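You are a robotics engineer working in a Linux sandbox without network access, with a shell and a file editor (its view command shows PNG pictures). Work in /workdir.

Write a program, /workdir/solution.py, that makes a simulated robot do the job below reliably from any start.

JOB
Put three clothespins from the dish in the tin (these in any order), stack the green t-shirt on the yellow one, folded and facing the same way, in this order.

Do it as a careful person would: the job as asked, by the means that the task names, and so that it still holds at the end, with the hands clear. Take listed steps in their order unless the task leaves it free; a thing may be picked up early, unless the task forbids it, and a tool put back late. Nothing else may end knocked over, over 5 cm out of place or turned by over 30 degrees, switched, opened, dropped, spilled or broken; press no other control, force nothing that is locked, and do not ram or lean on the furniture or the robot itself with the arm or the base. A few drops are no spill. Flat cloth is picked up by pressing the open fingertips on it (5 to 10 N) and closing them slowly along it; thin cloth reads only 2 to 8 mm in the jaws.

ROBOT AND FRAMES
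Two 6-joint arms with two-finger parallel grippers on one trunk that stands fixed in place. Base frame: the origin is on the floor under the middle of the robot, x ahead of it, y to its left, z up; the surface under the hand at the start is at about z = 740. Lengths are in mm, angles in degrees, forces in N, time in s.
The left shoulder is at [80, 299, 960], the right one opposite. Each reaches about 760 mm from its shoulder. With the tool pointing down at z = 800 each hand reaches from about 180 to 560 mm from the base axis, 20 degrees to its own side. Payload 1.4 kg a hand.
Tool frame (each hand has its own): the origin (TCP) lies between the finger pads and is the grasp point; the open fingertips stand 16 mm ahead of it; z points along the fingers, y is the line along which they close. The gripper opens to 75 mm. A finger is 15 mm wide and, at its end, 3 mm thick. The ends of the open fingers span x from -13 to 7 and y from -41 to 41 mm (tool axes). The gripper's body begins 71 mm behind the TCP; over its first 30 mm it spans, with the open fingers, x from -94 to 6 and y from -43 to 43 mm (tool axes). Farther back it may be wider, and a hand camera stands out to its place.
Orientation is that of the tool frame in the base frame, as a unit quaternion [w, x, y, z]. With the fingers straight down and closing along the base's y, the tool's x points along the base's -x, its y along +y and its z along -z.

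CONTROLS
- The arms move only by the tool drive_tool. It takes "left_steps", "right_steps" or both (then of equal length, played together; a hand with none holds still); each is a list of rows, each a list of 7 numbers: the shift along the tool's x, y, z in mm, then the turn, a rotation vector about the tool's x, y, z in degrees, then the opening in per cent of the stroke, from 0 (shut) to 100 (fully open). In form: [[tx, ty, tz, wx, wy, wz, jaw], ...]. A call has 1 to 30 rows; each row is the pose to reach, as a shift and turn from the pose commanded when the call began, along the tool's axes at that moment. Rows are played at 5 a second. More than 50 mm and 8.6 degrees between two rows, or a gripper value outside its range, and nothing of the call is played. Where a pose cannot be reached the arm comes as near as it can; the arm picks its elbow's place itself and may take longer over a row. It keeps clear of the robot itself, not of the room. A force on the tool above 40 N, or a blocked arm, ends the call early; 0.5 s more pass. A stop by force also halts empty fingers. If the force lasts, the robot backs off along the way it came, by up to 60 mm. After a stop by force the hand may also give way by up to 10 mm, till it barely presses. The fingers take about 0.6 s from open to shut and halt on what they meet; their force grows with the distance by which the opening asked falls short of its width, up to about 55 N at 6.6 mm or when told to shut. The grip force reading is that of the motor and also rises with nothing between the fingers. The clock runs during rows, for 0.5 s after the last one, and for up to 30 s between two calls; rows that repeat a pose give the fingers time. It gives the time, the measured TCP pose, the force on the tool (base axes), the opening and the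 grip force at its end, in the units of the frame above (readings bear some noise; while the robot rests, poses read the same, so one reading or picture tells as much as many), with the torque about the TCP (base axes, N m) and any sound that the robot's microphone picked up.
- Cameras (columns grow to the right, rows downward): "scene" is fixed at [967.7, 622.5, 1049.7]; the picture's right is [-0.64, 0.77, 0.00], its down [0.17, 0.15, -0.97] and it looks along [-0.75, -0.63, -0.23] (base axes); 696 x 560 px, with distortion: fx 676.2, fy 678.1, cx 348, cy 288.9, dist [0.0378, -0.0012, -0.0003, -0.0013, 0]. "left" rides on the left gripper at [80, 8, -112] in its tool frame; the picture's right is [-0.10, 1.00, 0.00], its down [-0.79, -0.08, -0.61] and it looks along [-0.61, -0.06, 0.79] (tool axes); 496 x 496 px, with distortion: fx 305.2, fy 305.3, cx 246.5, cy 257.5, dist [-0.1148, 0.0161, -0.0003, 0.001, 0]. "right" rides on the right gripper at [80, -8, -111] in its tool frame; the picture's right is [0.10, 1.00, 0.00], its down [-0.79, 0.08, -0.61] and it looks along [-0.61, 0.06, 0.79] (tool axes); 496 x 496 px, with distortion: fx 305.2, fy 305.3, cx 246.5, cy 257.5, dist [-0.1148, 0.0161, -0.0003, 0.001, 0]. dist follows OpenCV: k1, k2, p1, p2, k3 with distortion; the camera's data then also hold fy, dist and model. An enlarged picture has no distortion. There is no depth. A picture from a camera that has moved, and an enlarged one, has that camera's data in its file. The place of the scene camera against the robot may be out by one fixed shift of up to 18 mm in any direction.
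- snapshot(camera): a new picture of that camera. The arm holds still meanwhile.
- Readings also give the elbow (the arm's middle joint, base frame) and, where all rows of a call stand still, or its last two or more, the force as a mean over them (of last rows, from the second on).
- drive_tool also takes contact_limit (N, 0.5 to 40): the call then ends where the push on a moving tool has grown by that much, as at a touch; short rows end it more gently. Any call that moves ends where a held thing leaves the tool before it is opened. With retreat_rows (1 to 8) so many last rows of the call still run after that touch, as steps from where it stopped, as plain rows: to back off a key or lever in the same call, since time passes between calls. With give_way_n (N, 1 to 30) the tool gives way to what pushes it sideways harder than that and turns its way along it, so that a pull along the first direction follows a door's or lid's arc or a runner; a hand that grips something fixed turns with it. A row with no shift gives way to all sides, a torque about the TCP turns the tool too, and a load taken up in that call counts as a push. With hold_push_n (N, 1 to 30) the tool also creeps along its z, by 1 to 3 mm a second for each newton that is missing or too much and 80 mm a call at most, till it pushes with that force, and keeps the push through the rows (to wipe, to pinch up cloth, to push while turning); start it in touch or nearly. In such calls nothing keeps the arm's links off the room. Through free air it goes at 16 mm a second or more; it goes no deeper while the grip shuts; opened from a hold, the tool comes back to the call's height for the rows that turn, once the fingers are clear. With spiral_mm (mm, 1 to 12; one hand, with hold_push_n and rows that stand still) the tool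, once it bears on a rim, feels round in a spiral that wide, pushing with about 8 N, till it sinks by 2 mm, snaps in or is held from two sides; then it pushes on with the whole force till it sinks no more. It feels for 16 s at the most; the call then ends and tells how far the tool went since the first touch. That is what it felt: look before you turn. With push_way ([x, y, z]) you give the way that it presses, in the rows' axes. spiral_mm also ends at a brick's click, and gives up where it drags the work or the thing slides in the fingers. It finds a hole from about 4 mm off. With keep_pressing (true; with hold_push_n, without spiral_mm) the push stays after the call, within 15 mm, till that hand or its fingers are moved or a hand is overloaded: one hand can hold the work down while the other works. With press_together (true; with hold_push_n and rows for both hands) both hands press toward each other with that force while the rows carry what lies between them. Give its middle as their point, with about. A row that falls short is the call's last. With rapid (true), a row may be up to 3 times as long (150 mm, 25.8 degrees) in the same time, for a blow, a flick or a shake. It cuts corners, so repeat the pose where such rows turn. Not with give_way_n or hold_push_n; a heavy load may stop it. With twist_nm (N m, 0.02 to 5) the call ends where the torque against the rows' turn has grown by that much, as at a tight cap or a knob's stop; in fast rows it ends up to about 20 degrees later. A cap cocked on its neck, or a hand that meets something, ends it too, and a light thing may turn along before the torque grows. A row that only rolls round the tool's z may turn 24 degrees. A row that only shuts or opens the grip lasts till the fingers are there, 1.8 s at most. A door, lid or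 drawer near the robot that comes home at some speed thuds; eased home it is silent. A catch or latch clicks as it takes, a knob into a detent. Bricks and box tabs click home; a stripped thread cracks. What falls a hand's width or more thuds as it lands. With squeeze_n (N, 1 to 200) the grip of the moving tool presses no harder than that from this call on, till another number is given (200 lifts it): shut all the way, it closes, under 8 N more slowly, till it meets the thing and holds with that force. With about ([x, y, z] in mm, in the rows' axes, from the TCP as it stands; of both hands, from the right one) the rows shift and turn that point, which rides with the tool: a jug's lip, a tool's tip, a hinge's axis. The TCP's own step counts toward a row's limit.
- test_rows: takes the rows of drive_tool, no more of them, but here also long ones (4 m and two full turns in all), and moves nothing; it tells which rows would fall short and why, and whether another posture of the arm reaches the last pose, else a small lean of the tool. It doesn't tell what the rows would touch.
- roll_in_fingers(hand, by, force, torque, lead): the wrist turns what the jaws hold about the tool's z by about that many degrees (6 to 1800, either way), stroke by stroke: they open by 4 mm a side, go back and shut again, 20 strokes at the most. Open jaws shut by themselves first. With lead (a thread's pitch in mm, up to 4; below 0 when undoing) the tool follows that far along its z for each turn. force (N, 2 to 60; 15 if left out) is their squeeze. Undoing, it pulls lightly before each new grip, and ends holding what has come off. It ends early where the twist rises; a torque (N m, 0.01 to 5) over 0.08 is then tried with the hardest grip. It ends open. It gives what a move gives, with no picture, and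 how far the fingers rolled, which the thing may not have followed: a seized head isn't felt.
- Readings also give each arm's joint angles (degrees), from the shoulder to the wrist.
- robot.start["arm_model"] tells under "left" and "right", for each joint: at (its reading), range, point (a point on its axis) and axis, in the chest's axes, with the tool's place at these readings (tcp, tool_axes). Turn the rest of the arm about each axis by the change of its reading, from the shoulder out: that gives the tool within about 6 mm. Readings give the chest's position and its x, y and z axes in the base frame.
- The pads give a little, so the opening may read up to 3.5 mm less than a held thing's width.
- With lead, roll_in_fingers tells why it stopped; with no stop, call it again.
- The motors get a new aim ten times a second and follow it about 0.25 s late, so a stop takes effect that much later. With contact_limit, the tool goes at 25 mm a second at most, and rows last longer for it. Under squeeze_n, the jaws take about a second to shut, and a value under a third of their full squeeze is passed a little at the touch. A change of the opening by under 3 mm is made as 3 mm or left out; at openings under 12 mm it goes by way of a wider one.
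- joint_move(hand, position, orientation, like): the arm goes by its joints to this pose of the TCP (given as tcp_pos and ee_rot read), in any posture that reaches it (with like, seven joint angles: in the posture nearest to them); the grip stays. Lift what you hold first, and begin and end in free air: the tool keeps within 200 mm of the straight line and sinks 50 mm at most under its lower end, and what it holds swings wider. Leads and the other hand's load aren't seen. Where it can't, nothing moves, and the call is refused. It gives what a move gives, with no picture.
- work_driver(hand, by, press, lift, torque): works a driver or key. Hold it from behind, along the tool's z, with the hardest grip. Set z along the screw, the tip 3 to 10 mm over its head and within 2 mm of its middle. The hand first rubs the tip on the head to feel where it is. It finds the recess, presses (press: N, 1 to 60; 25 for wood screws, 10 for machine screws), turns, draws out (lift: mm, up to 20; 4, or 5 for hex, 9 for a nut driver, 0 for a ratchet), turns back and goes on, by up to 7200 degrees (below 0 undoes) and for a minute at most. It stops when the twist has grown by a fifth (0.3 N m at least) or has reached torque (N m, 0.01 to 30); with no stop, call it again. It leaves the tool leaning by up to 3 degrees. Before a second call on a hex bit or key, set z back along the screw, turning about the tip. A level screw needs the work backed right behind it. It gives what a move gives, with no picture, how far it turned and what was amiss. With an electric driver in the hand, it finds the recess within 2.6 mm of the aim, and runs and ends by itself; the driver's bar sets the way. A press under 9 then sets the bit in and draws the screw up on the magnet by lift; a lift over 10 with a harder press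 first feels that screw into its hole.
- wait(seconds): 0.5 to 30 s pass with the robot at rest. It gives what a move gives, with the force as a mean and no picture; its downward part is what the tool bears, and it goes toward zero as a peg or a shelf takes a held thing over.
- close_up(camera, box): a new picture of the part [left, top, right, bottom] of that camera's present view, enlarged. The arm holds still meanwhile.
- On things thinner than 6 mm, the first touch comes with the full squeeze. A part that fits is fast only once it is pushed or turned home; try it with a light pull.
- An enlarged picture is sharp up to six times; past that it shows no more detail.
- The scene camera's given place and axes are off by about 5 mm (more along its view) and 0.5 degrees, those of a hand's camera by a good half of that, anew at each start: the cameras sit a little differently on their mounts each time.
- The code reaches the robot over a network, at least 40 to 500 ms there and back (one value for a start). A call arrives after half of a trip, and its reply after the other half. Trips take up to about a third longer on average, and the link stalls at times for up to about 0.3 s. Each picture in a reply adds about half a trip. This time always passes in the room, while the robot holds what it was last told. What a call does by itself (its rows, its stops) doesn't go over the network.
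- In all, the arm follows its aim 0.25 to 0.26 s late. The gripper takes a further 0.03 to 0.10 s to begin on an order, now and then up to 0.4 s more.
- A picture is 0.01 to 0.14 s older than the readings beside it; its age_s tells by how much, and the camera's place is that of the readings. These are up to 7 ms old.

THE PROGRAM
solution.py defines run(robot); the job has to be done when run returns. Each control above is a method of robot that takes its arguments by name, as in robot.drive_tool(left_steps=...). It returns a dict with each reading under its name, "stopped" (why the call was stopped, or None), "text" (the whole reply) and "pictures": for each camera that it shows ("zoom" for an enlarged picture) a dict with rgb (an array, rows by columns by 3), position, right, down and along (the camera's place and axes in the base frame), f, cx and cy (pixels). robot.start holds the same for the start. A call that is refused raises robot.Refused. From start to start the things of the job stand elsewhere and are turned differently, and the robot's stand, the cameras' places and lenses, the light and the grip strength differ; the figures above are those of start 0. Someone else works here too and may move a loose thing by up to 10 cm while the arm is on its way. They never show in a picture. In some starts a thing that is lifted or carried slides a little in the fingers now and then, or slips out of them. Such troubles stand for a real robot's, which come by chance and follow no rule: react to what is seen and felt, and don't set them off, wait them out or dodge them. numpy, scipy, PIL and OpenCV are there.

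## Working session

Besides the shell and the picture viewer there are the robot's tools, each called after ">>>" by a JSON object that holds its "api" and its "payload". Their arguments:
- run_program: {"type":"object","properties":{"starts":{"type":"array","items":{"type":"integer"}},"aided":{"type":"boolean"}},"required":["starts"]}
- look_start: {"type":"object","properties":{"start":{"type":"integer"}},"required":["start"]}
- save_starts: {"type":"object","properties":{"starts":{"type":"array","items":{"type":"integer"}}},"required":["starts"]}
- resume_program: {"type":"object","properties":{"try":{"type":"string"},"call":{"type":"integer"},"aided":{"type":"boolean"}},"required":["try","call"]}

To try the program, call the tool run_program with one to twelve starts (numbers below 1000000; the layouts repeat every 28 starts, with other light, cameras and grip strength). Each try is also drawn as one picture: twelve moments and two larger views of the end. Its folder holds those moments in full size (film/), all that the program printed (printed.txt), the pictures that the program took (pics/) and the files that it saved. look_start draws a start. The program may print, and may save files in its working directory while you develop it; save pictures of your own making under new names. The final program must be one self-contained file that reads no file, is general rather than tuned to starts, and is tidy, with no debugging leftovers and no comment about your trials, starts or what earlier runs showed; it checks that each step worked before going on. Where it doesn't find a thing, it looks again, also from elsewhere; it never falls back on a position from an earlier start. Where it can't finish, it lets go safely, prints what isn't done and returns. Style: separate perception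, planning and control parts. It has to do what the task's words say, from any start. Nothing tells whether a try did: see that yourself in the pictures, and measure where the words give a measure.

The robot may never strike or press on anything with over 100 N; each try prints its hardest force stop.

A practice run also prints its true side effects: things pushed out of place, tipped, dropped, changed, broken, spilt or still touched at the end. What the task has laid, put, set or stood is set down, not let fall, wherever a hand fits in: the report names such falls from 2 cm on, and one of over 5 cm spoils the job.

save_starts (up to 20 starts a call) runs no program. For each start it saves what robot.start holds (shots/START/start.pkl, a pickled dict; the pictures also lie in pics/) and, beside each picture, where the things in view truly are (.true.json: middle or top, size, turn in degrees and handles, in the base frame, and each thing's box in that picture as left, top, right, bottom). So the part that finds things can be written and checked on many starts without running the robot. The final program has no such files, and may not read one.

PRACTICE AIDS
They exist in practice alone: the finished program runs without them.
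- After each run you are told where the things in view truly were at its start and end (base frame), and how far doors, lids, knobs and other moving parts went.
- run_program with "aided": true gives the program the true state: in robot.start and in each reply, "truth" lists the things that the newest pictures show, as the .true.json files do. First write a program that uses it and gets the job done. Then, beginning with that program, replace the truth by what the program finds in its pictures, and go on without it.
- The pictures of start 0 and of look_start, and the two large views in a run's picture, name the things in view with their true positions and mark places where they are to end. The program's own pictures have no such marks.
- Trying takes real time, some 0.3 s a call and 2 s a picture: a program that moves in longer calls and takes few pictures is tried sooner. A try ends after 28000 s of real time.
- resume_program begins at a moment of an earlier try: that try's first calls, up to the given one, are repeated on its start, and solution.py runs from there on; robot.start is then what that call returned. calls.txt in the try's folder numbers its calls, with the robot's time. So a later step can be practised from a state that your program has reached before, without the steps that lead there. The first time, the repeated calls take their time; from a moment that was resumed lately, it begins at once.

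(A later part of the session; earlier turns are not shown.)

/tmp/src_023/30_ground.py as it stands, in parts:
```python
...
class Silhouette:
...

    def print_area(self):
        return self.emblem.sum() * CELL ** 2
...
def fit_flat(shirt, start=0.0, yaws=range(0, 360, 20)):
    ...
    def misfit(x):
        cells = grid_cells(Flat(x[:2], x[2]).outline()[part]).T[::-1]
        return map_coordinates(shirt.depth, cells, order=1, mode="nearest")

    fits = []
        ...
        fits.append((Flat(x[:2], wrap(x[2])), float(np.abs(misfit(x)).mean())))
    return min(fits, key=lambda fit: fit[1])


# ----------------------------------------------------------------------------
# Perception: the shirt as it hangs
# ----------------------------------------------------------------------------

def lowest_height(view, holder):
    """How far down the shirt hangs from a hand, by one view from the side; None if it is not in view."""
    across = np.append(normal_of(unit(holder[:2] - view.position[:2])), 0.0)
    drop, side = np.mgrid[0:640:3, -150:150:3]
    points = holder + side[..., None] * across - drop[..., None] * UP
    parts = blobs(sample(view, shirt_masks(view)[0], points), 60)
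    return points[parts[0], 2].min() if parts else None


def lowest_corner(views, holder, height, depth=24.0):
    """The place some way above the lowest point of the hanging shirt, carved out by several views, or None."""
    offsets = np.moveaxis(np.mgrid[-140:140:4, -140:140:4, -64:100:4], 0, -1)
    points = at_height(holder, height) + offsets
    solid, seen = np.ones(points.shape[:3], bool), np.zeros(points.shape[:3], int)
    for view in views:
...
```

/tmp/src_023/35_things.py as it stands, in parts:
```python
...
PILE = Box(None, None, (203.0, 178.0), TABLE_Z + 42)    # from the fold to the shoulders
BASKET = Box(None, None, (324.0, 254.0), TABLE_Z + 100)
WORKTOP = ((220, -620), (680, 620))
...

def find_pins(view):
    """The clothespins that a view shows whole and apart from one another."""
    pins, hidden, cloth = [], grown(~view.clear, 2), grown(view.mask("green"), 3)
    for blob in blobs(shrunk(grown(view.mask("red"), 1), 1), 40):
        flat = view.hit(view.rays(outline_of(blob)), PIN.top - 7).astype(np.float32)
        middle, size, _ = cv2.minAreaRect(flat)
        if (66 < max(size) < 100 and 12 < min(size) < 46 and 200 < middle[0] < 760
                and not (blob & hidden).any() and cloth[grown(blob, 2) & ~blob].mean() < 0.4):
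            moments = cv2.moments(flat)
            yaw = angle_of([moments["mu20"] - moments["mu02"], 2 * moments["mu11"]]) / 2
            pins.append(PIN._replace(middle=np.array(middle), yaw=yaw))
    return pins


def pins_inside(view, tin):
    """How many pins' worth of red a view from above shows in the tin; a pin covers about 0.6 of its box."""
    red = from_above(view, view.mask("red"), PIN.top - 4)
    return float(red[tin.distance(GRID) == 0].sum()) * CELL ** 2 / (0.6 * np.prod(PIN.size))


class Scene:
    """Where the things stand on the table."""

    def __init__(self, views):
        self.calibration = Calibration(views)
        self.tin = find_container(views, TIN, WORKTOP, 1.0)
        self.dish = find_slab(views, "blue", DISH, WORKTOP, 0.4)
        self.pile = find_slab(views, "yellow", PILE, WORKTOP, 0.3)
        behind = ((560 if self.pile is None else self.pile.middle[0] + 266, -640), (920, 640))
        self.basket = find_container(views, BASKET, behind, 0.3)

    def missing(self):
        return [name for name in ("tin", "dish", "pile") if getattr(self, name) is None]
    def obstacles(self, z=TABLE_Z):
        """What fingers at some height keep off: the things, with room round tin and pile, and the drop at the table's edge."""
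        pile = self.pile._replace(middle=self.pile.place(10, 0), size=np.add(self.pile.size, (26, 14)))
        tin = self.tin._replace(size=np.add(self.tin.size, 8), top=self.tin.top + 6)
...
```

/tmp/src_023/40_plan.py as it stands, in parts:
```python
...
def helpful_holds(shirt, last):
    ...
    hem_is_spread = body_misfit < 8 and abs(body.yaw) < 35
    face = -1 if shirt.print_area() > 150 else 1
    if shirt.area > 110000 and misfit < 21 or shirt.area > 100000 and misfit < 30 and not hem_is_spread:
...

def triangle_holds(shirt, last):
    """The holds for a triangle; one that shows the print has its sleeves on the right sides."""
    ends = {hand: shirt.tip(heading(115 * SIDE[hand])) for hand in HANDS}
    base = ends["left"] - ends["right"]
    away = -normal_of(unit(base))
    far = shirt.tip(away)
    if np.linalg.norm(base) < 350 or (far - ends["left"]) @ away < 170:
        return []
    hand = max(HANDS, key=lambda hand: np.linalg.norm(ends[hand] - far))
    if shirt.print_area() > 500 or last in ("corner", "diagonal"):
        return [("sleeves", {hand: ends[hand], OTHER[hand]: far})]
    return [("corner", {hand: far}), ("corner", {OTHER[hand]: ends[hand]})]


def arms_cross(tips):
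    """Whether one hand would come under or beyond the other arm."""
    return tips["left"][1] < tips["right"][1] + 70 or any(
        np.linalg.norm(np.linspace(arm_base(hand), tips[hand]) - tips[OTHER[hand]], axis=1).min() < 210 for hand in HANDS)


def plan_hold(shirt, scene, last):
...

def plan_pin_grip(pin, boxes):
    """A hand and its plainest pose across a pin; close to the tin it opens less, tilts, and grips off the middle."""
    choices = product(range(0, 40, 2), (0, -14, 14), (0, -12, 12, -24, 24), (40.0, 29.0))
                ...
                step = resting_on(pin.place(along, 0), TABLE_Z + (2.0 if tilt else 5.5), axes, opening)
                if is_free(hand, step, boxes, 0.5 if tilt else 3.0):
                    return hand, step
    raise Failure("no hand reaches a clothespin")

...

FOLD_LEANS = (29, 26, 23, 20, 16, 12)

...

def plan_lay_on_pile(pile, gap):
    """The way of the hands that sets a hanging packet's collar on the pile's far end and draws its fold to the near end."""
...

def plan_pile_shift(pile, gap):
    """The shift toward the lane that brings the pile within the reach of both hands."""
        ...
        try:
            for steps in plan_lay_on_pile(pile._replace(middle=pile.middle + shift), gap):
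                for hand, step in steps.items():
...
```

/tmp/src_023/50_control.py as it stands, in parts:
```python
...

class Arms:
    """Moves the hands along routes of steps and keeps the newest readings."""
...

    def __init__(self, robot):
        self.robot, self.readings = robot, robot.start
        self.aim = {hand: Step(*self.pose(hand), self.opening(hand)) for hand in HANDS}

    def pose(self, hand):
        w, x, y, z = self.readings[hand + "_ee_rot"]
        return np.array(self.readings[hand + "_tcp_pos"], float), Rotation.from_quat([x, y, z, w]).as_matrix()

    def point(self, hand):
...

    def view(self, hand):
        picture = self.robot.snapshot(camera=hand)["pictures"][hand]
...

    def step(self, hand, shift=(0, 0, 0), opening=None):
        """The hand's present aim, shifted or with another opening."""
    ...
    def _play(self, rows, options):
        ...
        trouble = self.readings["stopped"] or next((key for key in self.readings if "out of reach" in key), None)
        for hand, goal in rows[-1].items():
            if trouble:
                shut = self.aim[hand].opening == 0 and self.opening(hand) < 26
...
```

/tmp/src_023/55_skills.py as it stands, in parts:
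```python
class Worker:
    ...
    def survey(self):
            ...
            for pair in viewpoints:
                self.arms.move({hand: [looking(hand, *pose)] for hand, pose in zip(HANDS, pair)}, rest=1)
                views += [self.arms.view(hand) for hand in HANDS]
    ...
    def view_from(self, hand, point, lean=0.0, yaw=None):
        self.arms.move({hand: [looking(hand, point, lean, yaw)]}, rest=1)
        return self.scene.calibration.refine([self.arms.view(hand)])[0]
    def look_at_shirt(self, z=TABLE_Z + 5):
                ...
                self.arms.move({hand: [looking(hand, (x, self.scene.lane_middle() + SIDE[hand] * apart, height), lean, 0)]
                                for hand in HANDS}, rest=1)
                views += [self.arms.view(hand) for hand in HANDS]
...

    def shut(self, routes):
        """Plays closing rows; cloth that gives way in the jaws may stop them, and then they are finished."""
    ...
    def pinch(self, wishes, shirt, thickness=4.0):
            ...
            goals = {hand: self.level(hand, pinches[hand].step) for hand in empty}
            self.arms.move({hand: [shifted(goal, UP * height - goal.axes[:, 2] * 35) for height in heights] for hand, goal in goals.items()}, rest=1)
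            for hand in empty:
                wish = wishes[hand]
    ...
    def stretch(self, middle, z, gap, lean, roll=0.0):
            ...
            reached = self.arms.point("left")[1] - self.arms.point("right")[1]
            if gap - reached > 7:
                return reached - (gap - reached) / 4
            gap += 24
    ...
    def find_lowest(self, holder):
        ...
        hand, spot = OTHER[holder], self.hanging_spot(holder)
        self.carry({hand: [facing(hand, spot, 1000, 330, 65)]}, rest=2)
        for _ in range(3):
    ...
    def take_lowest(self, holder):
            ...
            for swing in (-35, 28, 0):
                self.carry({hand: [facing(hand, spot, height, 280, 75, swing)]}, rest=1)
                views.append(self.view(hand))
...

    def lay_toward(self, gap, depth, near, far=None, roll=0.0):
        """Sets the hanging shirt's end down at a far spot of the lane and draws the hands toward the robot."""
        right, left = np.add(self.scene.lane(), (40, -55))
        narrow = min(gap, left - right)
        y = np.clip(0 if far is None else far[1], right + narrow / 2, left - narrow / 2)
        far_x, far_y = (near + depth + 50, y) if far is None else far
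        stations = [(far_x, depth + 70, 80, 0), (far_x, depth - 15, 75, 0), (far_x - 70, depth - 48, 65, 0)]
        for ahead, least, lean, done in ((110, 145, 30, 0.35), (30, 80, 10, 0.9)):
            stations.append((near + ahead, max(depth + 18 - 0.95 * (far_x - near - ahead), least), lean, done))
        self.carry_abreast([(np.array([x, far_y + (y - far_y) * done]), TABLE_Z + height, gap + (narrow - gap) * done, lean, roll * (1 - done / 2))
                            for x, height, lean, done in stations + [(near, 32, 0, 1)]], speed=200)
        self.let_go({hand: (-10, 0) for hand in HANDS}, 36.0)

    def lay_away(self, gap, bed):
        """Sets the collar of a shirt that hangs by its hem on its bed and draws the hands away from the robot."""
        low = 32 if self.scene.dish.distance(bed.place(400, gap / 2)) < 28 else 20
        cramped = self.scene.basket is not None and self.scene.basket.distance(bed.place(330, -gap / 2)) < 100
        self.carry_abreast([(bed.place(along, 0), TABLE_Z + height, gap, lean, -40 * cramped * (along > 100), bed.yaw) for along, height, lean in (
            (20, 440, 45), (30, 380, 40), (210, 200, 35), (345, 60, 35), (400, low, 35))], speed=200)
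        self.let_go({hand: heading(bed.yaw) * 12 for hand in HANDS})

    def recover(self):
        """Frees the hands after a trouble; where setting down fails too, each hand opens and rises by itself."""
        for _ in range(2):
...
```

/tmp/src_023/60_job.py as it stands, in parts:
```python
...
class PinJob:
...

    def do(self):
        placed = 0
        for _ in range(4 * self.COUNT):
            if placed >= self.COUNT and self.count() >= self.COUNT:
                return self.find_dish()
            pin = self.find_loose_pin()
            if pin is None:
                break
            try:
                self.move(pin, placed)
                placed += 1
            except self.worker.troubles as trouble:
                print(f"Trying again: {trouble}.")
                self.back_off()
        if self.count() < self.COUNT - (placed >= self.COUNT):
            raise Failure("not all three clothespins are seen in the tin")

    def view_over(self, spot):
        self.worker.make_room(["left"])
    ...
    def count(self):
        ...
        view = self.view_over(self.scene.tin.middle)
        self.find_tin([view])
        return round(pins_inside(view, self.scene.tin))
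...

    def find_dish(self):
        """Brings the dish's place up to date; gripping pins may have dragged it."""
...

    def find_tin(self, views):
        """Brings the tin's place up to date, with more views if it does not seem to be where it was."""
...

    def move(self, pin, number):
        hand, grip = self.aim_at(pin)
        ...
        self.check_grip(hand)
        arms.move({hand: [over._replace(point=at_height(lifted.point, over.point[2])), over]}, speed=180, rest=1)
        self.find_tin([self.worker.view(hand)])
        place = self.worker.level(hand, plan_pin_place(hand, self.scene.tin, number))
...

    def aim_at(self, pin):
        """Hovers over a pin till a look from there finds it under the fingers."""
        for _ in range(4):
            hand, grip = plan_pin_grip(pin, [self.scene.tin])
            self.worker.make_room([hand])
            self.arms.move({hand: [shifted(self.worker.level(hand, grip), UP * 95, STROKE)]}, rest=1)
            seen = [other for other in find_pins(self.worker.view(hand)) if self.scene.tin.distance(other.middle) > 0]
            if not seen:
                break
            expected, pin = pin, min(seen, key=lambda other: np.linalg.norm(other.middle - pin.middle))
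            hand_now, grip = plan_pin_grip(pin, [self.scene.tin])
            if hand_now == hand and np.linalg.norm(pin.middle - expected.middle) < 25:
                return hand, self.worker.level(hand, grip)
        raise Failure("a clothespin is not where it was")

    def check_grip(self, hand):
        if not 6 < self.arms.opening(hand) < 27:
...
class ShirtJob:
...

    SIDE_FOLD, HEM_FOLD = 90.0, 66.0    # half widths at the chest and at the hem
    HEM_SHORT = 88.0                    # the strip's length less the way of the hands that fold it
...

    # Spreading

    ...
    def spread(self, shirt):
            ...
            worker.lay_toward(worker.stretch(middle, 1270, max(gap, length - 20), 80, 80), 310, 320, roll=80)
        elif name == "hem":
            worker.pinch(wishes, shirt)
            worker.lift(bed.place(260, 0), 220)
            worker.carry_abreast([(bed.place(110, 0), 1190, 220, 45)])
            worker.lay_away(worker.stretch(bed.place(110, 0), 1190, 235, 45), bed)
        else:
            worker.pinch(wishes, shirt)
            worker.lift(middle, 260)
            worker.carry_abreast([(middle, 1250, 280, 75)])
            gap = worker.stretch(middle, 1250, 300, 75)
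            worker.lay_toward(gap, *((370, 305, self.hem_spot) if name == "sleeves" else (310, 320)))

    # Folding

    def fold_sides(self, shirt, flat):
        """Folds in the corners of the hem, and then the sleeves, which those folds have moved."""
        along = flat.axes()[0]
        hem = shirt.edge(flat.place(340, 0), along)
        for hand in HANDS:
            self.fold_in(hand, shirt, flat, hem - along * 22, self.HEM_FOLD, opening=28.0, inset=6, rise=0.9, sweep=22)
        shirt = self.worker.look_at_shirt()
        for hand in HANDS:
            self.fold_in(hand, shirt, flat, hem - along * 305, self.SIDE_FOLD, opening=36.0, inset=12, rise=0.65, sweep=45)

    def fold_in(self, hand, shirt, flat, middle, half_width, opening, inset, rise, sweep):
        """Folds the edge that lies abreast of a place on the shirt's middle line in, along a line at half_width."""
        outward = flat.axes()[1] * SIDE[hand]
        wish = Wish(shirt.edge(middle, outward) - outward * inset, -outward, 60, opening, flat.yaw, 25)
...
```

```bash
cd /workdir && cat > /tmp/p1.py <<'E'
exec(open('tools/ed.py').read())
# ---- control
between('50_control.py','    def __init__(self, robot):','    def pose(self, hand):','''    def __init__(self, robot):
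        self.robot, self.readings = robot, robot.start
        self.aim = {hand: Step(*self.pose(hand), self.opening(hand)) for hand in HANDS}
        self.mount = {hand: self._camera_in_tool(hand, robot.start["pictures"][hand]) for hand in HANDS}
        self.swaying = set()    # hands that were seen to be slow in coming to rest
        self.stopped = set()    # hands whose aim is known only roughly since a stop

''')
between('50_control.py','    def view(self, hand):','    def step(self, hand','''    def _camera_in_tool(self, hand, picture):
        point, axes = self.pose(hand)
        return (np.array(picture["position"], float) - point) @ axes

    def view(self, hand):
        """A picture of a hand's camera, taken when that arm has come to rest."""
        if hand in self.swaying:
            self.readings = self.robot.wait(seconds=0.8)
        picture = self.robot.snapshot(camera=hand)["pictures"][hand]
        if hand not in self.swaying and np.linalg.norm(self._camera_in_tool(hand, picture) - self.mount[hand]) > 1.4:
            self.swaying.add(hand)
            return self.view(hand)
        if hand in self.stopped and self.aim[hand].opening > 0:
            self.stopped.remove(hand)
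            self.aim[hand] = Step(*self.pose(hand), self.aim[hand].opening)
        return View(hand, picture, *self.pose(hand), self.readings[hand + "_joint angles"], self.opening(hand))

''')
between('50_control.py','        for hand, goal in rows[-1].items():\n            if trouble:',None,'''        if not trouble:
            self.aim.update(rows[-1])
            return
        for hand in HANDS:
            shut = self.aim[hand].opening == 0 and self.opening(hand) < 26
            self.aim[hand] = Step(*self.pose(hand), 0.0 if shut else self.opening(hand))
        self.stopped.update(HANDS)
        raise Failure(f"a move was stopped: {trouble}")


''')
sub('50_control.py','class Arms:','STILL = 3   # rows of rest before a picture\n\n\nclass Arms:')

# ---- looking
sub('55_skills.py','for hand, pose in zip(HANDS, pair)}, rest=1)','for hand, pose in zip(HANDS, pair)}, rest=STILL)')
sub('55_skills.py','[looking(hand, point, lean, yaw)]}, rest=1)','[looking(hand, point, lean, yaw)]}, rest=STILL)')
sub('55_skills.py','                                for hand in HANDS}, rest=1)','                                for hand in HANDS}, rest=STILL)')
sub('55_skills.py','''            self.arms.move({hand: [shifted(goal, UP * height - goal.axes[:, 2] * 35) for height in heights] for hand, goal in goals.items()}, rest=1)''',
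'''            self.arms.move({hand: [shifted(goal, UP * height - goal.axes[:, 2] * 35) for height in heights]
                            for hand, goal in goals.items()}, rest=STILL)''')
sub('55_skills.py','[facing(hand, spot, 1000, 330, 65)]}, rest=2)','[facing(hand, spot, 1000, 330, 65)]}, rest=STILL)')
sub('55_skills.py','280, 75, swing)]}, rest=1)','280, 75, swing)]}, rest=STILL)')

# ---- carrying and laying
sub('55_skills.py','''    def shut(self, routes):''','''    def set_down(self, pairs, speed):
        """Carries the cloth down with both hands; to meet something just short of the end is no trouble."""
        try:
            self.carry_both(pairs, speed=speed)
        except Failure:
            if any(np.linalg.norm(self.arms.point(hand) - step.point) > 25 for hand, step in pairs[-1].items()):
                raise

    def shut(self, routes):''')
sub('55_skills.py','''            if gap - reached > 7:
                return reached - (gap - reached) / 4''','''            if gap - reached > 8.5:
                return reached - min(gap - reached, 16) / 3''')
between('55_skills.py','    def lay_toward(','    def recover(','''    def lay_toward(self, gap, depth, near, far=None, roll=0.0):
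        """Sets the hanging shirt's end down at a far spot of the lane and draws the hands toward the robot."""
        right, left = np.add(self.scene.lane(), (40, -55))
        narrow = min(gap, left - right)
        y = np.clip(0 if far is None else far[1], right + narrow / 2, left - narrow / 2)
        far_x, far_y = (near + depth + 20, y) if far is None else far
        stations = [(far_x + 30, depth + 100, 80, 0), (far_x + 25, depth + 45, 75, 0), (far_x, depth, 70, 0),
                    (near + 110, 145, 30, 0.35), (near + 30, 75, 10, 0.9), (near, 32, 0, 1)]
        self.set_down([self.abreast(np.array([x, far_y + (y - far_y) * done]), TABLE_Z + height, gap + (narrow - gap) * done,
                                    lean, roll * (1 - done / 2)) for x, height, lean, done in stations], 200)
        self.let_go({hand: (-10, 0) for hand in HANDS}, 36.0)

    def lay_away(self, gap, bed):
        """Sets the collar of a shirt that hangs by its hem on its bed and draws the hands away from the robot."""
        along, ends = at_height(bed.axes()[0], 0), plan_hem_down(self.scene, bed, gap)
        pairs = [self.abreast(bed.place(ahead, 0), TABLE_Z + height, gap, lean, 0, bed.yaw)
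                 for ahead, height, lean in ((20, 440, 45), (30, 380, 40))]
        pairs += [{hand: shifted(end, UP * above - along * short) for hand, end in ends.items()}
                  for short, above in ((190, 172), (55, 34), (0, 0))]
        self.set_down(pairs, 200)
        self.let_go({hand: along[:2] * 12 for hand in HANDS})

''')
sub('40_plan.py','''FOLD_LEANS = (''','''def plan_hem_down(scene, bed, gap):
    """The poses in which the hands let go of the hem's corners; a stretched arm droops, so they keep above the table."""
    ends = {}
    for hand in HANDS:
        spot = bed.place(410, SIDE[hand] * gap / 2)
        z = TABLE_Z + (20 if scene.dish.distance(spot) < 28 else 12)
        pinch = plan_pinch(hand, Wish(spot, -bed.axes()[0], 80, 30.0, bearing(hand, spot), 60, (35, 40, 30, 45, 50, 25), z), scene)
        if pinch is None:
            raise Failure("there is no room to lay the t-shirt out")
        ends[hand] = pinch.step._replace(opening=0.0)
    return ends


FOLD_LEANS = (''')

# ---- policy
sub('40_plan.py','face = -1 if shirt.print_area() > 150 else 1','face = -1 if shirt.print_area() > (1500 if last == "sleeves" else 150) else 1')
between('40_plan.py','def triangle_holds(','def arms_cross(','''def triangle_holds(shirt, last):
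    """The holds for a triangle. A shallow one ends in a corner of the hem, a deep one in a sleeve.

    A deep one that shows the print has its sleeves on the right sides.
    """
    ends = {hand: shirt.tip(heading(115 * SIDE[hand])) for hand in HANDS}
    base = ends["left"] - ends["right"]
    away = -normal_of(unit(base))
    far = shirt.tip(away)
    depth = (far - ends["left"]) @ away
    if np.linalg.norm(base) < 350 or depth < 170:
        return []
    near, remote = sorted(HANDS, key=lambda hand: np.linalg.norm(ends[hand] - far))
    holds = [("hem", {near: ends[near], remote: far})] * bool(depth < 243)
    if shirt.print_area() > 500 or last in ("corner", "diagonal"):
        return holds + [("sleeves", {remote: ends[remote], near: far})]
    return holds + [("corner", {remote: far}), ("corner", {near: ends[remote]})]


''')
between('40_plan.py','def plan_lay_on_pile(','def plan_pile_shift(','''def plan_lay_on_pile(pile, gap, length):
    """The way of the hands that sets a hanging packet's collar on the pile's far end and draws its fold to the near end."""
    hang, near_end = length - 14, PILE_MIDDLE - length / 2 + 22
    return [hold_fold(pile.place(near_end + ahead, 0), pile.top + height, pile.yaw, gap) for ahead, height in (
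        (hang, hang + 55), (hang, hang + 14), (hang - 24, hang - 22), (hang * 0.45, hang * 0.53), (25, 42), (0, 14))]


''')
sub('40_plan.py','def plan_pile_shift(pile, gap):','def plan_pile_shift(pile, gap, length):')
sub('40_plan.py','middle=pile.middle + shift), gap):','middle=pile.middle + shift), gap, length):')
sub('35_things.py','''BASKET = Box(''','''PILE_MIDDLE, PILE_SIZE = 10.0, (229.0, 189.0)           # of the whole pile, along from the middle of that box
BASKET = Box(''')
sub('35_things.py','pile = self.pile._replace(middle=self.pile.place(10, 0), size=np.add(self.pile.size, (26, 14)))','pile = self.pile._replace(middle=self.pile.place(PILE_MIDDLE, 0), size=np.add(PILE_SIZE, (0, 3)))')

# ---- pins
between('35_things.py','def find_pins(view):','def pins_inside(','''def find_pins(view):
    """The clothespins that a view shows whole."""
    pins, hidden, cloth = [], grown(~view.clear, 2), grown(view.mask("green"), 3)
    for blob in blobs(shrunk(grown(view.mask("red"), 1), 1), 40):
        flat = view.hit(view.rays(outline_of(blob)), PIN.top - 7).astype(np.float32)
        middle, size, _ = cv2.minAreaRect(flat)
        if (not (66 < max(size) < 240 and min(size) > 12 and 200 < middle[0] < 760)
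                or (blob & hidden).any() or cloth[grown(blob, 2) & ~blob].mean() > 0.4):
            continue
        if max(size) < 100 and min(size) < 46:
            moments = cv2.moments(flat)
            yaw = angle_of([moments["mu20"] - moments["mu02"], 2 * moments["mu11"]]) / 2
            pins.append(PIN._replace(middle=np.array(middle), yaw=yaw))
        else:
            pins += touching_pins(GRID[from_above(view, blob, PIN.top - 7) > 0.5])
    return pins


def touching_pins(cells):
    """The pins that make up one red patch, the one that lies the most apart first."""
    def fit(pin):
        distance = pin.distance(cells)
        return (distance == 0).sum() - 0.3 * ((distance > 0) & (distance < 6)).sum()

    pins = []
    while 150 < len(cells) < 1500 and len(pins) < 3:
        pins.append(max((PIN._replace(middle=cell, yaw=yaw) for cell in cells[::5] for yaw in range(0, 180, 6)), key=fit))
        cells = cells[pins[-1].distance(cells) > 4]
    return pins


''')
sub('40_plan.py','''def plan_pin_grip(pin, boxes):
    """A hand and its plainest pose across a pin; close to the tin it opens less, tilts, and grips off the middle."""''','''def plan_pin_grip(pin, tin, others):
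    """A hand and its plainest pose across a pin; close to other things it opens less, tilts, and grips off the middle."""''')
sub('40_plan.py','''if is_free(hand, step, boxes, 0.5 if tilt else 3.0):
                    return hand, step
''','''if is_free(hand, step, [tin, *others], 0.5 if tilt else 3.0):
                    return hand, step
    if others:
        return plan_pin_grip(pin, tin, [])
''')
between('60_job.py','    def do(self):\n        placed = 0','    def view_over(','''    def do(self):
        placed = 0
        for attempt in range(5 * self.COUNT):
            try:
                if placed >= self.COUNT and self.count() >= self.COUNT:
                    return self.find_dish()
                pins = self.find_loose_pins()
                if not pins:
                    break
                self.move(pins[(attempt - placed) // 2 % len(pins)], placed)
                placed += 1
            except self.worker.troubles as trouble:
                print(f"Trying again: {trouble}.")
                self.back_off()
        if self.count() < self.COUNT - (placed >= self.COUNT):
            raise Failure("not all three clothespins are seen in the tin")

''')
between('60_job.py','        self.find_tin([view])','    def find_dish(','''        self.find_tin(view)
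        return round(pins_inside(view, self.scene.tin))

    def loose_pins(self, view):
        return [pin for pin in find_pins(view) if self.scene.tin.distance(pin.middle) > 0]

    def find_loose_pins(self):
        """Pins outside of the tin, nearest first; looks at the dish, and then all round it."""
        tin, dish = self.scene.tin.middle, self.scene.dish.middle
        for spot in (dish, tin, (tin + dish) / 2 - [0, 170], (tin + dish) / 2 + [0, 150]):
            loose = self.loose_pins(self.view_over(spot))
            if loose:
                break
        return sorted(loose, key=lambda pin: pin.middle[0])

''')
between('60_job.py','    def find_tin(self, views):','    def move(self, pin, number):','''    def find_tin(self, view):
        """Brings the tin's place up to date, with new views if it does not seem to be where it was."""
        known, hand = self.scene.tin, view.hand
        tin = find_container([view], TIN, around(known.middle, 130), 0.3)
        if tin is None or np.linalg.norm(tin.middle - known.middle) > 12 or abs(wrap(tin.yaw - known.yaw, 180)) > 10:
            views = []
            for offset, yaw in (((10, 70), -30), ((-40, 0), 0), ((10, -70), 30)):
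                pose = looking(hand, at_height(known.middle + offset, 950), 0, yaw)
                self.arms.move({hand: [pose._replace(opening=self.arms.aim[hand].opening)]}, rest=STILL)
                views.append(self.worker.view(hand))
            tin = find_container(views, TIN, around(known.middle, 160), 0.55)
        if tin is None:
            raise Failure("the tin is not to be seen")
        self.scene.tin = tin._replace(yaw=known.yaw + wrap(tin.yaw - known.yaw, 180))

''')
sub('60_job.py','over]}, speed=180, rest=1)\n        self.find_tin([self.worker.view(hand)])','over]}, speed=180, rest=STILL)\n        self.find_tin(self.worker.view(hand))')
between('60_job.py','    def aim_at(self, pin):','    def check_grip(','''    def aim_at(self, pin):
        """Hovers over a pin till a look from there finds it under the fingers."""
        hand, grip = plan_pin_grip(pin, self.scene.tin, [])
        for _ in range(4):
            self.worker.make_room([hand])
            self.arms.move({hand: [shifted(self.worker.level(hand, grip), UP * 95, STROKE)]}, rest=STILL)
            seen = sorted(self.loose_pins(self.worker.view(hand)), key=lambda other: np.linalg.norm(other.middle - pin.middle))
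            if not seen:
                break
            hovering, expected, pin = hand, pin, seen[0]
            hand, grip = plan_pin_grip(pin, self.scene.tin, seen[1:])
            if hand == hovering and np.linalg.norm(pin.middle - expected.middle) < 25:
                return hand, self.worker.level(hand, grip)
        raise Failure("a clothespin is not where it was")

''')

# ---- shirt perception
sub('30_ground.py','''    def print_area(self):''','''    def section(self, start, way):
        """The middle and the length of the shirt's cut along a line."""
        ends = [self.edge(start, way * side) for side in (1, -1)]
        return np.mean(ends, axis=0), float(np.linalg.norm(ends[0] - ends[1]))

    def distances(self, points):
        """How far inside of the outline some places lie."""
        return map_coordinates(self.depth, grid_cells(points).T[::-1], order=1, mode="nearest")

    def jutting(self, yaw):
        """How far the outline stands out, at the most, from the straight lines along its four sides."""
        farthest = 0.0
        for side in range(4):
            out, sideways = ((GRID[self.mask] - self.middle) @ heading(yaw + 90 * side + more) for more in (0, 90))
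            places = np.linspace(*np.percentile(sideways, (8, 92)), 30)
            profile = np.array([out[np.abs(sideways - place) < 3].max() for place in places])
            line = least_squares(lambda x: soft(profile - x[0] - x[1] * places, 3.0), [np.median(profile), 0]).x
            farthest = max(farthest, (profile - line[0] - line[1] * places).max())
        return float(farthest)

    def print_area(self):''')
sub('30_ground.py','''        cells = grid_cells(Flat(x[:2], x[2]).outline()[part]).T[::-1]
        return map_coordinates(shirt.depth, cells, order=1, mode="nearest")
''','''        return shirt.distances(Flat(x[:2], x[2]).outline()[part])
''')
sub('30_ground.py','''    return min(fits, key=lambda fit: fit[1])

''','''    return min(fits, key=lambda fit: fit[1])


HALF_NECK = np.array([(13, 0), (12, 20), (7, 38), (1, 55), (10, 72), (20, 88), (30, 105)], float)


def find_neck(shirt, flat):
    """How far to the left of the outline's middle the neck lies; the two layers may have slid on each other."""
    shape = np.concatenate([HALF_NECK, HALF_NECK[1:] * [1, -1]])
    along, across = flat.axes()
    ahead = (shirt.tip(-along) - flat.collar) @ along

    def misfit(x):
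        points = flat.place(*x[:2]) + shape @ [heading(flat.yaw + x[2]), heading(flat.yaw + x[2] + 90)]
        return np.append(soft(shirt.distances(points), 5.0), x[2] / 3)

    fits = (least_squares(misfit, [ahead, side, 0.0], bounds=([-np.inf, -55, -20], [np.inf, 55, 20]), max_nfev=25)
            for side in (-40, -20, 0, 20, 40))
    return float(min(fits, key=lambda fit: fit.cost).x[1])

''')

# ---- the shirt job
between('60_job.py','    SIDE_FOLD, HEM_FOLD','    # Spreading','''    SIDE_FOLD, HEM_FOLD = 86.0, 66.0    # half widths at the chest and at the hem
    HEM_SHORT = 96.0                    # the strip's length less the way of the hands that fold it
    MOST_STEPS, MOST_FOLDS = 45, 5

    def __init__(self, worker):
        self.worker, self.arms, self.scene = worker, worker.arms, worker.scene
        self.bed, self.hem_spot, self.home = plan_bed(self.scene), plan_hem_spot(self.scene), None
        self.holds, self.pick_ups, self.folds = [], 0, 0

    def do(self):
        for _ in range(self.MOST_STEPS):
            try:
                self.return_pile()
                shirt = self.worker.look_at_shirt()
                flat = self.ready_to_fold(shirt)
                if flat is None:
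                    self.spread(shirt)
                    continue
                self.holds, self.folds = [], self.folds + 1
                self.fold_sides(shirt, flat)
                self.fold_hem(flat.yaw)
                fault = self.stack(flat.yaw)
                if fault is None or self.folds >= self.MOST_FOLDS:
                    break
                print(f"Folding again: {fault}.")
            except self.worker.troubles as trouble:
                print(f"Trying again: {trouble}.")
                self.worker.recover()
        else:
            fault = "the green t-shirt is not folded and stacked"
        self.return_pile()
        if fault is not None:
            raise Failure(fault)

''')
between('60_job.py','        elif name == "hem":','    # Folding','''        elif name == "hem":
            worker.pinch(wishes, shirt)
            worker.lift(bed.place(260, 0), 220)
            worker.carry_abreast([(bed.place(110, 0), 1190, 220, 45)])
            gap = worker.stretch(bed.place(110, 0), 1190, 235, 45)
            if gap < 318:
                worker.lay_away(gap, bed)
            else:
                self.holds[-1] = "side"
                worker.lay_toward(gap, 310, 320)
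        else:
            worker.pinch(wishes, shirt)
            worker.lift(middle, 260)
            worker.carry_abreast([(middle, 1250, 280, 75)])
            gap = worker.stretch(middle, 1250, 300, 75)
            worker.lay_toward(gap, *((300, 305, self.hem_spot) if name == "sleeves" else (310, 320)))

''')
between('60_job.py','    def fold_sides(','    def fold_in(','''    def fold_sides(self, shirt, flat):
        """Folds in the corners of the hem, and then the sleeves, which those folds have moved."""
        along, across = flat.axes()
        hem = shirt.edge(shirt.section(flat.place(370, 0), across)[0], along)
        for hand in HANDS:
            self.fold_in(hand, shirt, flat, hem - along * 22, self.HEM_FOLD, opening=28.0, inset=6, rise=0.9, sweep=22)
        shirt = self.worker.look_at_shirt()
        neck = flat.place(0, find_neck(shirt, flat))
        chest = hem + unit(neck - hem) * 305
        chest += across * ((neck - chest) @ across) / 2
        for hand in HANDS:
            self.fold_in(hand, shirt, flat, chest, self.SIDE_FOLD, opening=36.0, inset=12, rise=0.65, sweep=45)

''')
between('60_job.py','    def fold_hem(self, yaw):','    def return_pile(','''    def fold_hem(self, yaw):
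        """Folds the strip's hem up to the middle of its shoulders."""
        worker, along, across = self.worker, heading(yaw), heading(yaw + 90)
        strip = worker.look_at_shirt(TABLE_Z + 10)
        box = strip.box(yaw)
        (chest, width), (hem, _) = (strip.section(box.place(share * box.size[0], 0), across) for share in (-0.3, 0.42))
        if not (150 < width < 215 and box.size[1] < 235 and box.size[0] > 380):
            raise Failure("the t-shirt's sides are not folded in")
        outward = {hand: unit(along + across * SIDE[hand]) for hand in HANDS}
        spots = worker.pinch({hand: Wish(strip.tip(way) - way * 20, -way, 48, 46.0, yaw - SIDE[hand] * 55, 10, (45, 48, 51))
                              for hand, way in outward.items()}, strip, 10)
        deeper = {hand: np.clip(box.size[0] / 2 - 20 - box.local(spot)[0], 0, 20) for hand, spot in spots.items()}
        worker.fold_over({hand: unit(chest - hem) * (box.size[0] - self.HEM_SHORT - 2 * deeper[hand]) for hand in HANDS},
                         0.65, 14, 45, 24.0, {hand: tool_axes(yaw - SIDE[hand] * 80, 42) for hand in HANDS})

    # Stacking

    def stack(self, yaw):
        """Lays the packet on the pile; tells what is not neat about it there, or gives None."""
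        packet = self.worker.look_at_shirt(TABLE_Z + 15)
        spots, length = self.find_fold(packet, yaw)
        if self.fetch_pile(np.linalg.norm(spots["left"] - spots["right"]), length):
            packet = self.worker.look_at_shirt(TABLE_Z + 15)
            spots, length = self.find_fold(packet, yaw)
        self.turn_onto_pile(packet, spots, yaw, length)
        return self.check_stack()

    def find_fold(self, packet, yaw):
        """The two places at which to take the packet's fold, and the packet's length."""
        along, across = heading(yaw), heading(yaw + 90)
        middle, width = packet.section(packet.edge(packet.middle, along) - along * 30, across)
        length = packet.box(yaw).size[0]
        if not (135 < width < 220 and 195 < length < 262):
            raise Failure("the t-shirt is not folded to size")
        gap = max(width - 38, 118)
        return {hand: packet.edge(middle + across * SIDE[hand] * gap / 2, along) - along * 12 for hand in HANDS}, length

    def fetch_pile(self, gap, length):
        """Finds the pile and slides it within reach; tells whether it had to be slid."""
        for pushes in range(4):
            self.find_pile()
            shift = plan_pile_shift(self.scene.pile, gap - 10, length)
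            if not shift.any():
                return pushes > 0
            self.worker.push_pile(shift + unit(shift) * 10)
        raise Failure("the pile does not come within reach")

''')
between('60_job.py','    def views_of_pile(','    def find_pile(','''    def views_of_pile(self):
        self.worker.make_room(["right"])
        pile = self.scene.pile
        return [self.worker.view_from("right", at_height(pile.place(along, across), z), 0, pile.yaw + yaw)
                for along, across, z, yaw in ((-75, 0, 1000, 0), (40, 70, 970, -25), (110, 0, 930, 0), (40, -70, 970, 25))]

''')
between('60_job.py','    def turn_onto_pile(','def run(robot):','''    def turn_onto_pile(self, packet, spots, yaw, length):
        """Lifts the packet by the corners of its fold, and lays it on the pile with its front up."""
        worker, pile = self.worker, self.scene.pile
        inward = {hand: heading(yaw - 90 * SIDE[hand]) for hand in HANDS}
        spots = worker.pinch({hand: Wish(spots[hand], way, 16, 50.0, angle_of(way), 0, FOLD_LEANS)
                              for hand, way in inward.items()}, packet, 15)
        middle, gap = (spots["left"] + spots["right"]) / 2, np.linalg.norm(spots["left"] - spots["right"])
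        worker.carry_both([hold_fold(middle - heading(yaw) * back, TABLE_Z + height, yaw, gap)
                           for back, height in ((35, 90), (100, 190), (135, 255), (115, 305))], speed=150)
        worker.set_down(plan_lay_on_pile(pile, gap, length), 120)
        worker.let_go({hand: -heading(pile.yaw) * 22 for hand in HANDS}, 30.0)

    def check_stack(self):
        pile = self.scene.pile
        return stack_fault(find_shirt(self.views_of_pile(), pile.top + 12), pile)


''')
sub('35_things.py','''class Scene:''','''def stack_fault(shirt, pile):
    """What is not neat about the folded shirt on the pile, or None."""
    if shirt is None or pile.distance(shirt.middle) > 0:
        return "the green t-shirt is not on the pile"
    box = shirt.box(pile.yaw)
    offset, excess = pile.local(box.middle) - [PILE_MIDDLE, 0], box.size - np.array(PILE_SIZE)
    if np.abs(excess).max() > 24:
        return "the green t-shirt is not folded to the pile's size"
    if (np.abs(offset) + np.abs(excess) / 2).max() > 23:
        return "the green t-shirt's edges are not on the pile's"
    if shirt.jutting(pile.yaw) > 14 or shirt.area < 0.8 * np.prod(box.size):
        return "the green t-shirt is not square"
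    if shirt.print_area() < 2000 or abs(box.local(GRID[shirt.emblem].mean(0))[1]) > 20:
        return "the green t-shirt's front does not show in the middle"
    return None


class Scene:''')
E
python3 /tmp/p1.py && sed -i 's/find_pins=lambda v:list(pins)/find_pins=lambda v:list(pins); ShirtJob.check_stack=lambda j:(j.views_of_pile(),None)[1]/' tools/dry.py && python3 - <<'E'
exec(open('/workdir/tools/ed.py').read())
sub('tools/dry.py',"f=Fake(); w=Worker(f)","global find_neck; find_neck=lambda *a:0; f=Fake(); w=Worker(f)")
E
cat tools/scenes.py; timeout 550 python3 tools/dry.py 0 1 2 3 4 5 9 12 15 23 25
```

```text
exec(open('tools/load.py').read())
S=pickle.load(open('v/scenes.pkl','rb'))
def scene_of(s):
    sc=Scene.__new__(Scene); sc.calibration=Calibration.__new__(Calibration); sc.calibration.table=S[s]['table']; sc.calibration.error={h:np.zeros(6) for h in HANDS}
    for n in ('tin','dish','pile','basket'): setattr(sc,n,Box(*S[s][n]))
    return sc
if __name__=='__main__':
  ims=[]
  for s in sorted(S):
    sc=scene_of(s); t=time.time(); bed=plan_bed(sc); print(s,np.array(sc.lane()),bed,time.time()-t)
    im=np.full((410,660,3),255,np.uint8)
    for b in sc.obstacles(): cv2.polylines(im,[grid_cells(b.corners()).astype(np.int32)],True,(0,0,0))
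    cv2.polylines(im,[grid_cells(bed.outline()).astype(np.int32)],True,(0,160,0)); ims.append(np.ascontiguousarray(im[::-1,::-1][60:380,90:600]))
  mont(ims,'v/a.jpg',4,.65,sorted(S))
  for f in sorted(glob.glob('runs/00[6-9]*/top*.pkl')+glob.glob('runs/010*/top*.pkl')):
    d=pickle.load(open(f,'rb')); U=lambda k:np.unpackbits(d[k])[:410*660].reshape(410,660)>0
    sil=Silhouette(U('mask'),U('emblem'),U('unseen'))
    if sil.area>80000:
        fl,m=fit_flat(sil,272); print(f,sil.area,fl,m,d['truth'].get('lies_open'),sil.emblem.sum()*4,(grown(sil.mask,3)&sil.unseen).sum())
  pinch spread [None, 'corner', 'sleeves', 'diagonal', 'corner', 'diagonal'] {'left': (array([293. ,  78.5]), 20), 'right': (array([ 623.6, -245.8]), 127)}
  near pinch/press_and_close 29
  near press_and_close/shut 28
  near fold_hem/fold_over 30
  arms pinch/press_and_close 150
  near pinch/press_and_close 35
  arms press_and_close/shut 148
  near press_and_close/shut 32
  arms stack/turn_onto_pile 152
start 0 pins 87 all 545 [None, 'corner', 'sleeves', 'diagonal', 'corner', 'diagonal', 'sleeves', 'hem']
  pinch hang_up [None, 'corner', 'sleeves', 'diagonal', 'corner'] {'left': (array([ 353.7, -248.4]), 152)}
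  pinch fold_in [] {'right': (array([ 385.9, -227.1]), 123)}
  near press_and_close/shut 34
  arms pinch/press_and_close 152
  arms press_and_close/shut 150
  near press_and_close/shut 34
  arms stack/turn_onto_pile 154
start 1 pins 89 all 527 [None, 'corner', 'sleeves', 'diagonal', 'corner', 'corner', 'sleeves', 'hem']
  pinch spread [None, 'corner', 'sleeves'] {'left': (array([320.9, 179.9]), 115), 'right': (array([612., -30.]), 33)}
  pinch spread [None, 'corner', 'sleeves', 'diagonal', 'corner', 'corner', 'sleeves'] {'left': (array([320.9, 179.9]), 115), 'right': (array([612., -30.]), 33)}
  pinch fold_in [] {'left': (array([327.5, 171. ]), 115)}
  hit pinch/pinch {324}
  near pinch/press_and_close 33
  near press_and_close/shut 32
  near fold_hem/fold_over 34
  arms pinch/press_and_close 156
  arms press_and_close/shut 153
  arms stack/turn_onto_pile 156
start 2 pins 86 all 560 [None, 'corner', 'sleeves', 'diagonal', 'corner', 'corner', 'sleeves', 'hem']Traceback (most recent call last):
  File "/workdir/tools/dry.py", line 83, in <module>
    for s in map(int,sys.argv[1:]) if sys.argv[1:] else sorted(S): main(s)
                                                                   ~~~~^^^
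  File "/workdir/tools/dry.py", line 47, in main
    global find_neck; find_neck=lambda *a:0; f=Fake(); w=Worker(f); sc=w.scene=f.scene=scene_of(s); y=sc.lane_middle(); bed=plan_bed(sc)
                                                                                       ~~~~~~~~^^^
  File "<string>", line 4, in scene_of
KeyError: 3
```

```bash
cd /workdir && ls shots shots/3 shots/3/pics 2>/dev/null | tr '\n' ' '; python3 - <<'E'
import pickle,json,glob
S=pickle.load(open('v/scenes.pkl','rb')); print(sorted(S)); print(S[0])
f=glob.glob('shots/3/**/*scene*.true.json',recursive=True)[0]; print(open(f).read()[:2500])
for s in (0,1,2,3,4,5,9,10,12,15,23,25): print(s,pickle.load(open(f'runs/023_start{s}/scene.pkl','rb'))['table'].round(1))
E
```

```text
shots: 0 1 10 11 12 13 14 15 16 17 18 19 2 20 21 22 23 24 25 26 27 3 4 5 6 7 8 9  shots/3: pics start.pkl  shots/3/pics: 000_left.json 000_left.png 000_left.true.json 000_right.json 000_right.png 000_right.true.json 000_scene.json 000_scene.png 000_scene.true.json [0, 1, 2, 4, 6, 9, 12, 15, 19, 20, 23, 25, 26, 27]
{'tin': (array([378., 232.]), np.float64(-84.0), (127.0, 107.0), 785.0), 'dish': (array([548., 286.]), np.float64(-0.75), (168.0, 108.0), 748.0), 'pile': (array([ 442., -392.]), np.float64(8.75), (203.0, 178.0), 782.0), 'basket': (array([ 744., -384.]), np.float64(79.25), (324.0, 254.0), 840.0), 'table': array([ 2.72965589e+02,  1.08280846e+03, -1.79881467e-01])}
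{"time_s": 0.0, "things": [{"name": "clothespin", "centre": [616.0, 262.0, 752.0], "size": [78.0, 18.0, 16.0], "yaw": -79.0, "tilt": 0, "foot_top_z": [744.0, 760.0], "box": [111, 348, 166, 392]}, {"name": "wash tin", "top": [367.0, 273.0, 744.0], "size": [124.0, 104.0], "yaw": -93.0}, {"name": "clothespin", "centre": [565.0, 252.0, 752.0], "size": [78.0, 18.0, 16.0], "yaw": -79.0, "tilt": 0, "foot_top_z": [744.0, 760.0], "box": [152, 356, 205, 402]}, {"name": "clothespin", "centre": [514.0, 243.0, 752.0], "size": [78.0, 18.0, 16.0], "yaw": -79.0, "tilt": 0, "foot_top_z": [744.0, 760.0], "box": [194, 364, 245, 413]}, {"name": "green t-shirt", "centre": [490.0, -33.0, 775.0], "corners": [[489.0, -127.0, 747.0], [594.0, -43.0, 747.0], [484.0, 86.0, 751.0], [384.0, -5.0, 742.0]], "top_z": 857.0, "own_corners": [[483.0, -77.0, 741.0], [463.0, -27.0, 742.0], [481.0, 82.0, 741.0], [548.0, -73.0, 741.0]], "lies_open": 0.18, "neck": [491.0, -4.0, 796.0], "box": [315, 225, 446, 354]}, {"name": "tin", "centre": [367.0, 273.0, 762.0], "size": [130.0, 110.0, 45.0], "yaw": -93.0, "tilt": 0, "foot_top_z": [740.0, 785.0], "box": [226, 374, 395, 506]}, {"name": "dish", "centre": [565.0, 252.0, 744.0], "size": [110.0, 170.0, 8.0], "yaw": -79.0, "tilt": 0, "foot_top_z": [740.0, 748.0], "box": [89, 350, 265, 426]}]}
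0 [ 2.7500e+02  1.0998e+03 -2.0000e-01]
1 [ 2.7920e+02  1.1151e+03 -2.0000e-01]
2 [2.7430e+02 1.1048e+03 1.0000e-01]
3 [ 2.761e+02  1.110e+03 -3.000e-01]
4 [2.7380e+02 1.1063e+03 6.0000e-01]
5 [2.7570e+02 1.1074e+03 1.0000e-01]
9 [ 2.7190e+02  1.1066e+03 -5.0000e-01]
10 [2.7350e+02 1.1054e+03 1.0000e-01]
12 [ 2.2440e+02  1.0545e+03 -3.0000e-01]
15 [ 276.4 1107.7    0. ]
23 [2.1950e+02 1.0531e+03 5.0000e-01]
25 [2.777e+02 1.107e+03 3.000e-01]
```

```bash
cd /workdir && python3 - <<'E'
exec(open('tools/load.py').read())
S=pickle.load(open('v/scenes.pkl','rb'))
for s in range(28):
    T={}
    for f in glob.glob(f'shots/{s}/pics/*.true.json'):
        for t in json.load(open(f))['things']: T.setdefault(t['name'],t)
    for r in sorted(glob.glob(f'runs/02[0-3]_start{s}/scene.pkl')):
        d=pickle.load(open(r,'rb'))
        if all(d[n] for n in('tin','dish','pile','basket')): S[s]={k:d[k] for k in('tin','dish','pile','basket','table')}
    g=lambda n:next((t for k,t in T.items() if n in k and 'centre' in t),None)
    print(s,s in S,*[f"{n[:4]} {g(n) and (g(n)['centre'][:2],g(n)['yaw'])}" for n in('tin','dish','yellow','basket')], s in S and (S[s]['pile'][0],S[s]['basket'][0]))
pickle.dump(S,open('v/scenes.pkl','wb'))
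E
```

```text
0 True tin ([382.0, 228.0], -84.0) dish ([552.0, 283.0], -91.0) yell None bask None (array([ 444., -394.]), array([ 750., -400.]))
1 True tin ([368.0, 233.0], -76.0) dish ([563.0, 245.0], -111.0) yell ([429.0, -352.0], -85.0) bask None (array([ 426., -356.]), array([ 752., -390.]))
2 True tin ([376.0, 273.0], -86.0) dish ([562.0, 254.0], -110.0) yell ([442.0, -362.0], -90.0) bask None (array([ 436., -362.]), array([ 728., -408.]))
3 True tin ([367.0, 273.0], -93.0) dish ([565.0, 252.0], -79.0) yell None bask None (array([ 436., -394.]), array([ 714., -380.]))
4 True tin ([384.0, 256.0], -96.0) dish None yell None bask None (array([ 428., -446.]), array([ 712., -432.]))
5 True tin ([385.0, 227.0], -98.0) dish ([559.0, 277.0], -98.0) yell None bask None (array([ 436., -404.]), array([ 746., -372.]))
6 True tin ([389.0, 347.0], -91.0) dish ([571.0, 338.0], -95.0) yell ([433.0, -295.0], -89.0) bask None (array([ 430., -300.]), array([ 712., -282.]))
7 False tin ([381.0, 329.0], -95.0) dish ([564.0, 384.0], -76.0) yell ([433.0, -295.0], -89.0) bask None False
8 False tin ([372.0, 250.0], -69.0) dish ([553.0, 312.0], -89.0) yell None bask None False
9 True tin ([380.0, 391.0], -90.0) dish ([559.0, 331.0], -118.0) yell ([433.0, -295.0], -89.0) bask ([728.0, -280.0], -80.0) (array([ 422., -298.]), array([ 720., -284.]))
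10 True tin ([390.0, 404.0], -93.0) dish ([566.0, 397.0], -104.0) yell ([444.0, -311.0], -81.0) bask None (array([ 436., -314.]), array([ 730., -308.]))
11 False tin ([380.0, 370.0], -90.0) dish ([543.0, 373.0], -93.0) yell ([430.0, -270.0], -86.0) bask None False
12 True tin ([322.0, 383.0], -69.0) dish ([511.0, 393.0], -71.0) yell ([376.0, -269.0], -89.0) bask None (array([ 366., -272.]), array([ 672., -234.]))
13 False tin ([380.0, 301.0], -98.0) dish ([556.0, 302.0], -102.0) yell None bask None False
14 True tin ([376.0, 232.0], -63.0) dish ([566.0, 250.0], -95.0) yell None bask None (array([ 428., -396.]), array([ 734., -356.]))
15 True tin ([390.0, 161.0], -95.0) dish ([568.0, 137.0], -97.0) yell None bask None (array([ 434., -498.]), array([ 728., -464.]))
16 False tin ([387.0, 183.0], -91.0) dish None yell None bask None False
17 False tin ([387.0, 285.0], -89.0) dish None yell ([430.0, -394.0], -90.0) bask None False
18 False tin ([371.0, 334.0], -78.0) dish ([561.0, 374.0], -81.0) yell ([433.0, -295.0], -89.0) bask None False
19 True tin ([379.0, 233.0], -94.0) dish None yell ([444.0, -356.0], -95.0) bask None (array([ 434., -356.]), array([ 742., -364.]))
20 True tin ([366.0, 199.0], -73.0) dish ([565.0, 239.0], -79.0) yell None bask None (array([ 424., -446.]), array([ 676., -412.]))
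21 False tin ([383.0, 300.0], -91.0) dish ([560.0, 303.0], -67.0) yell None bask None False
22 False tin ([374.0, 305.0], -91.0) dish None yell ([433.0, -395.0], -89.0) bask None False
23 True tin ([323.0, 449.0], -93.0) dish ([517.0, 381.0], -91.0) yell ([400.0, -287.0], -90.0) bask None (array([ 390., -286.]), array([ 684., -254.]))
24 False tin ([380.0, 248.0], -88.0) dish ([560.0, 231.0], -101.0) yell None bask None False
25 True tin ([384.0, 299.0], -90.0) dish ([545.0, 252.0], -97.0) yell ([429.0, -360.0], -89.0) bask None (array([ 424., -356.]), array([ 726., -398.]))
26 True tin ([367.0, 168.0], -93.0) dish ([567.0, 151.0], -86.0) yell None bask None (array([ 434., -474.]), array([ 800., -460.]))
27 True tin ([377.0, 235.0], -79.0) dish ([564.0, 241.0], -93.0) yell ([449.0, -362.0], -104.0) bask None (array([ 444., -356.]), array([ 744., -376.]))
```

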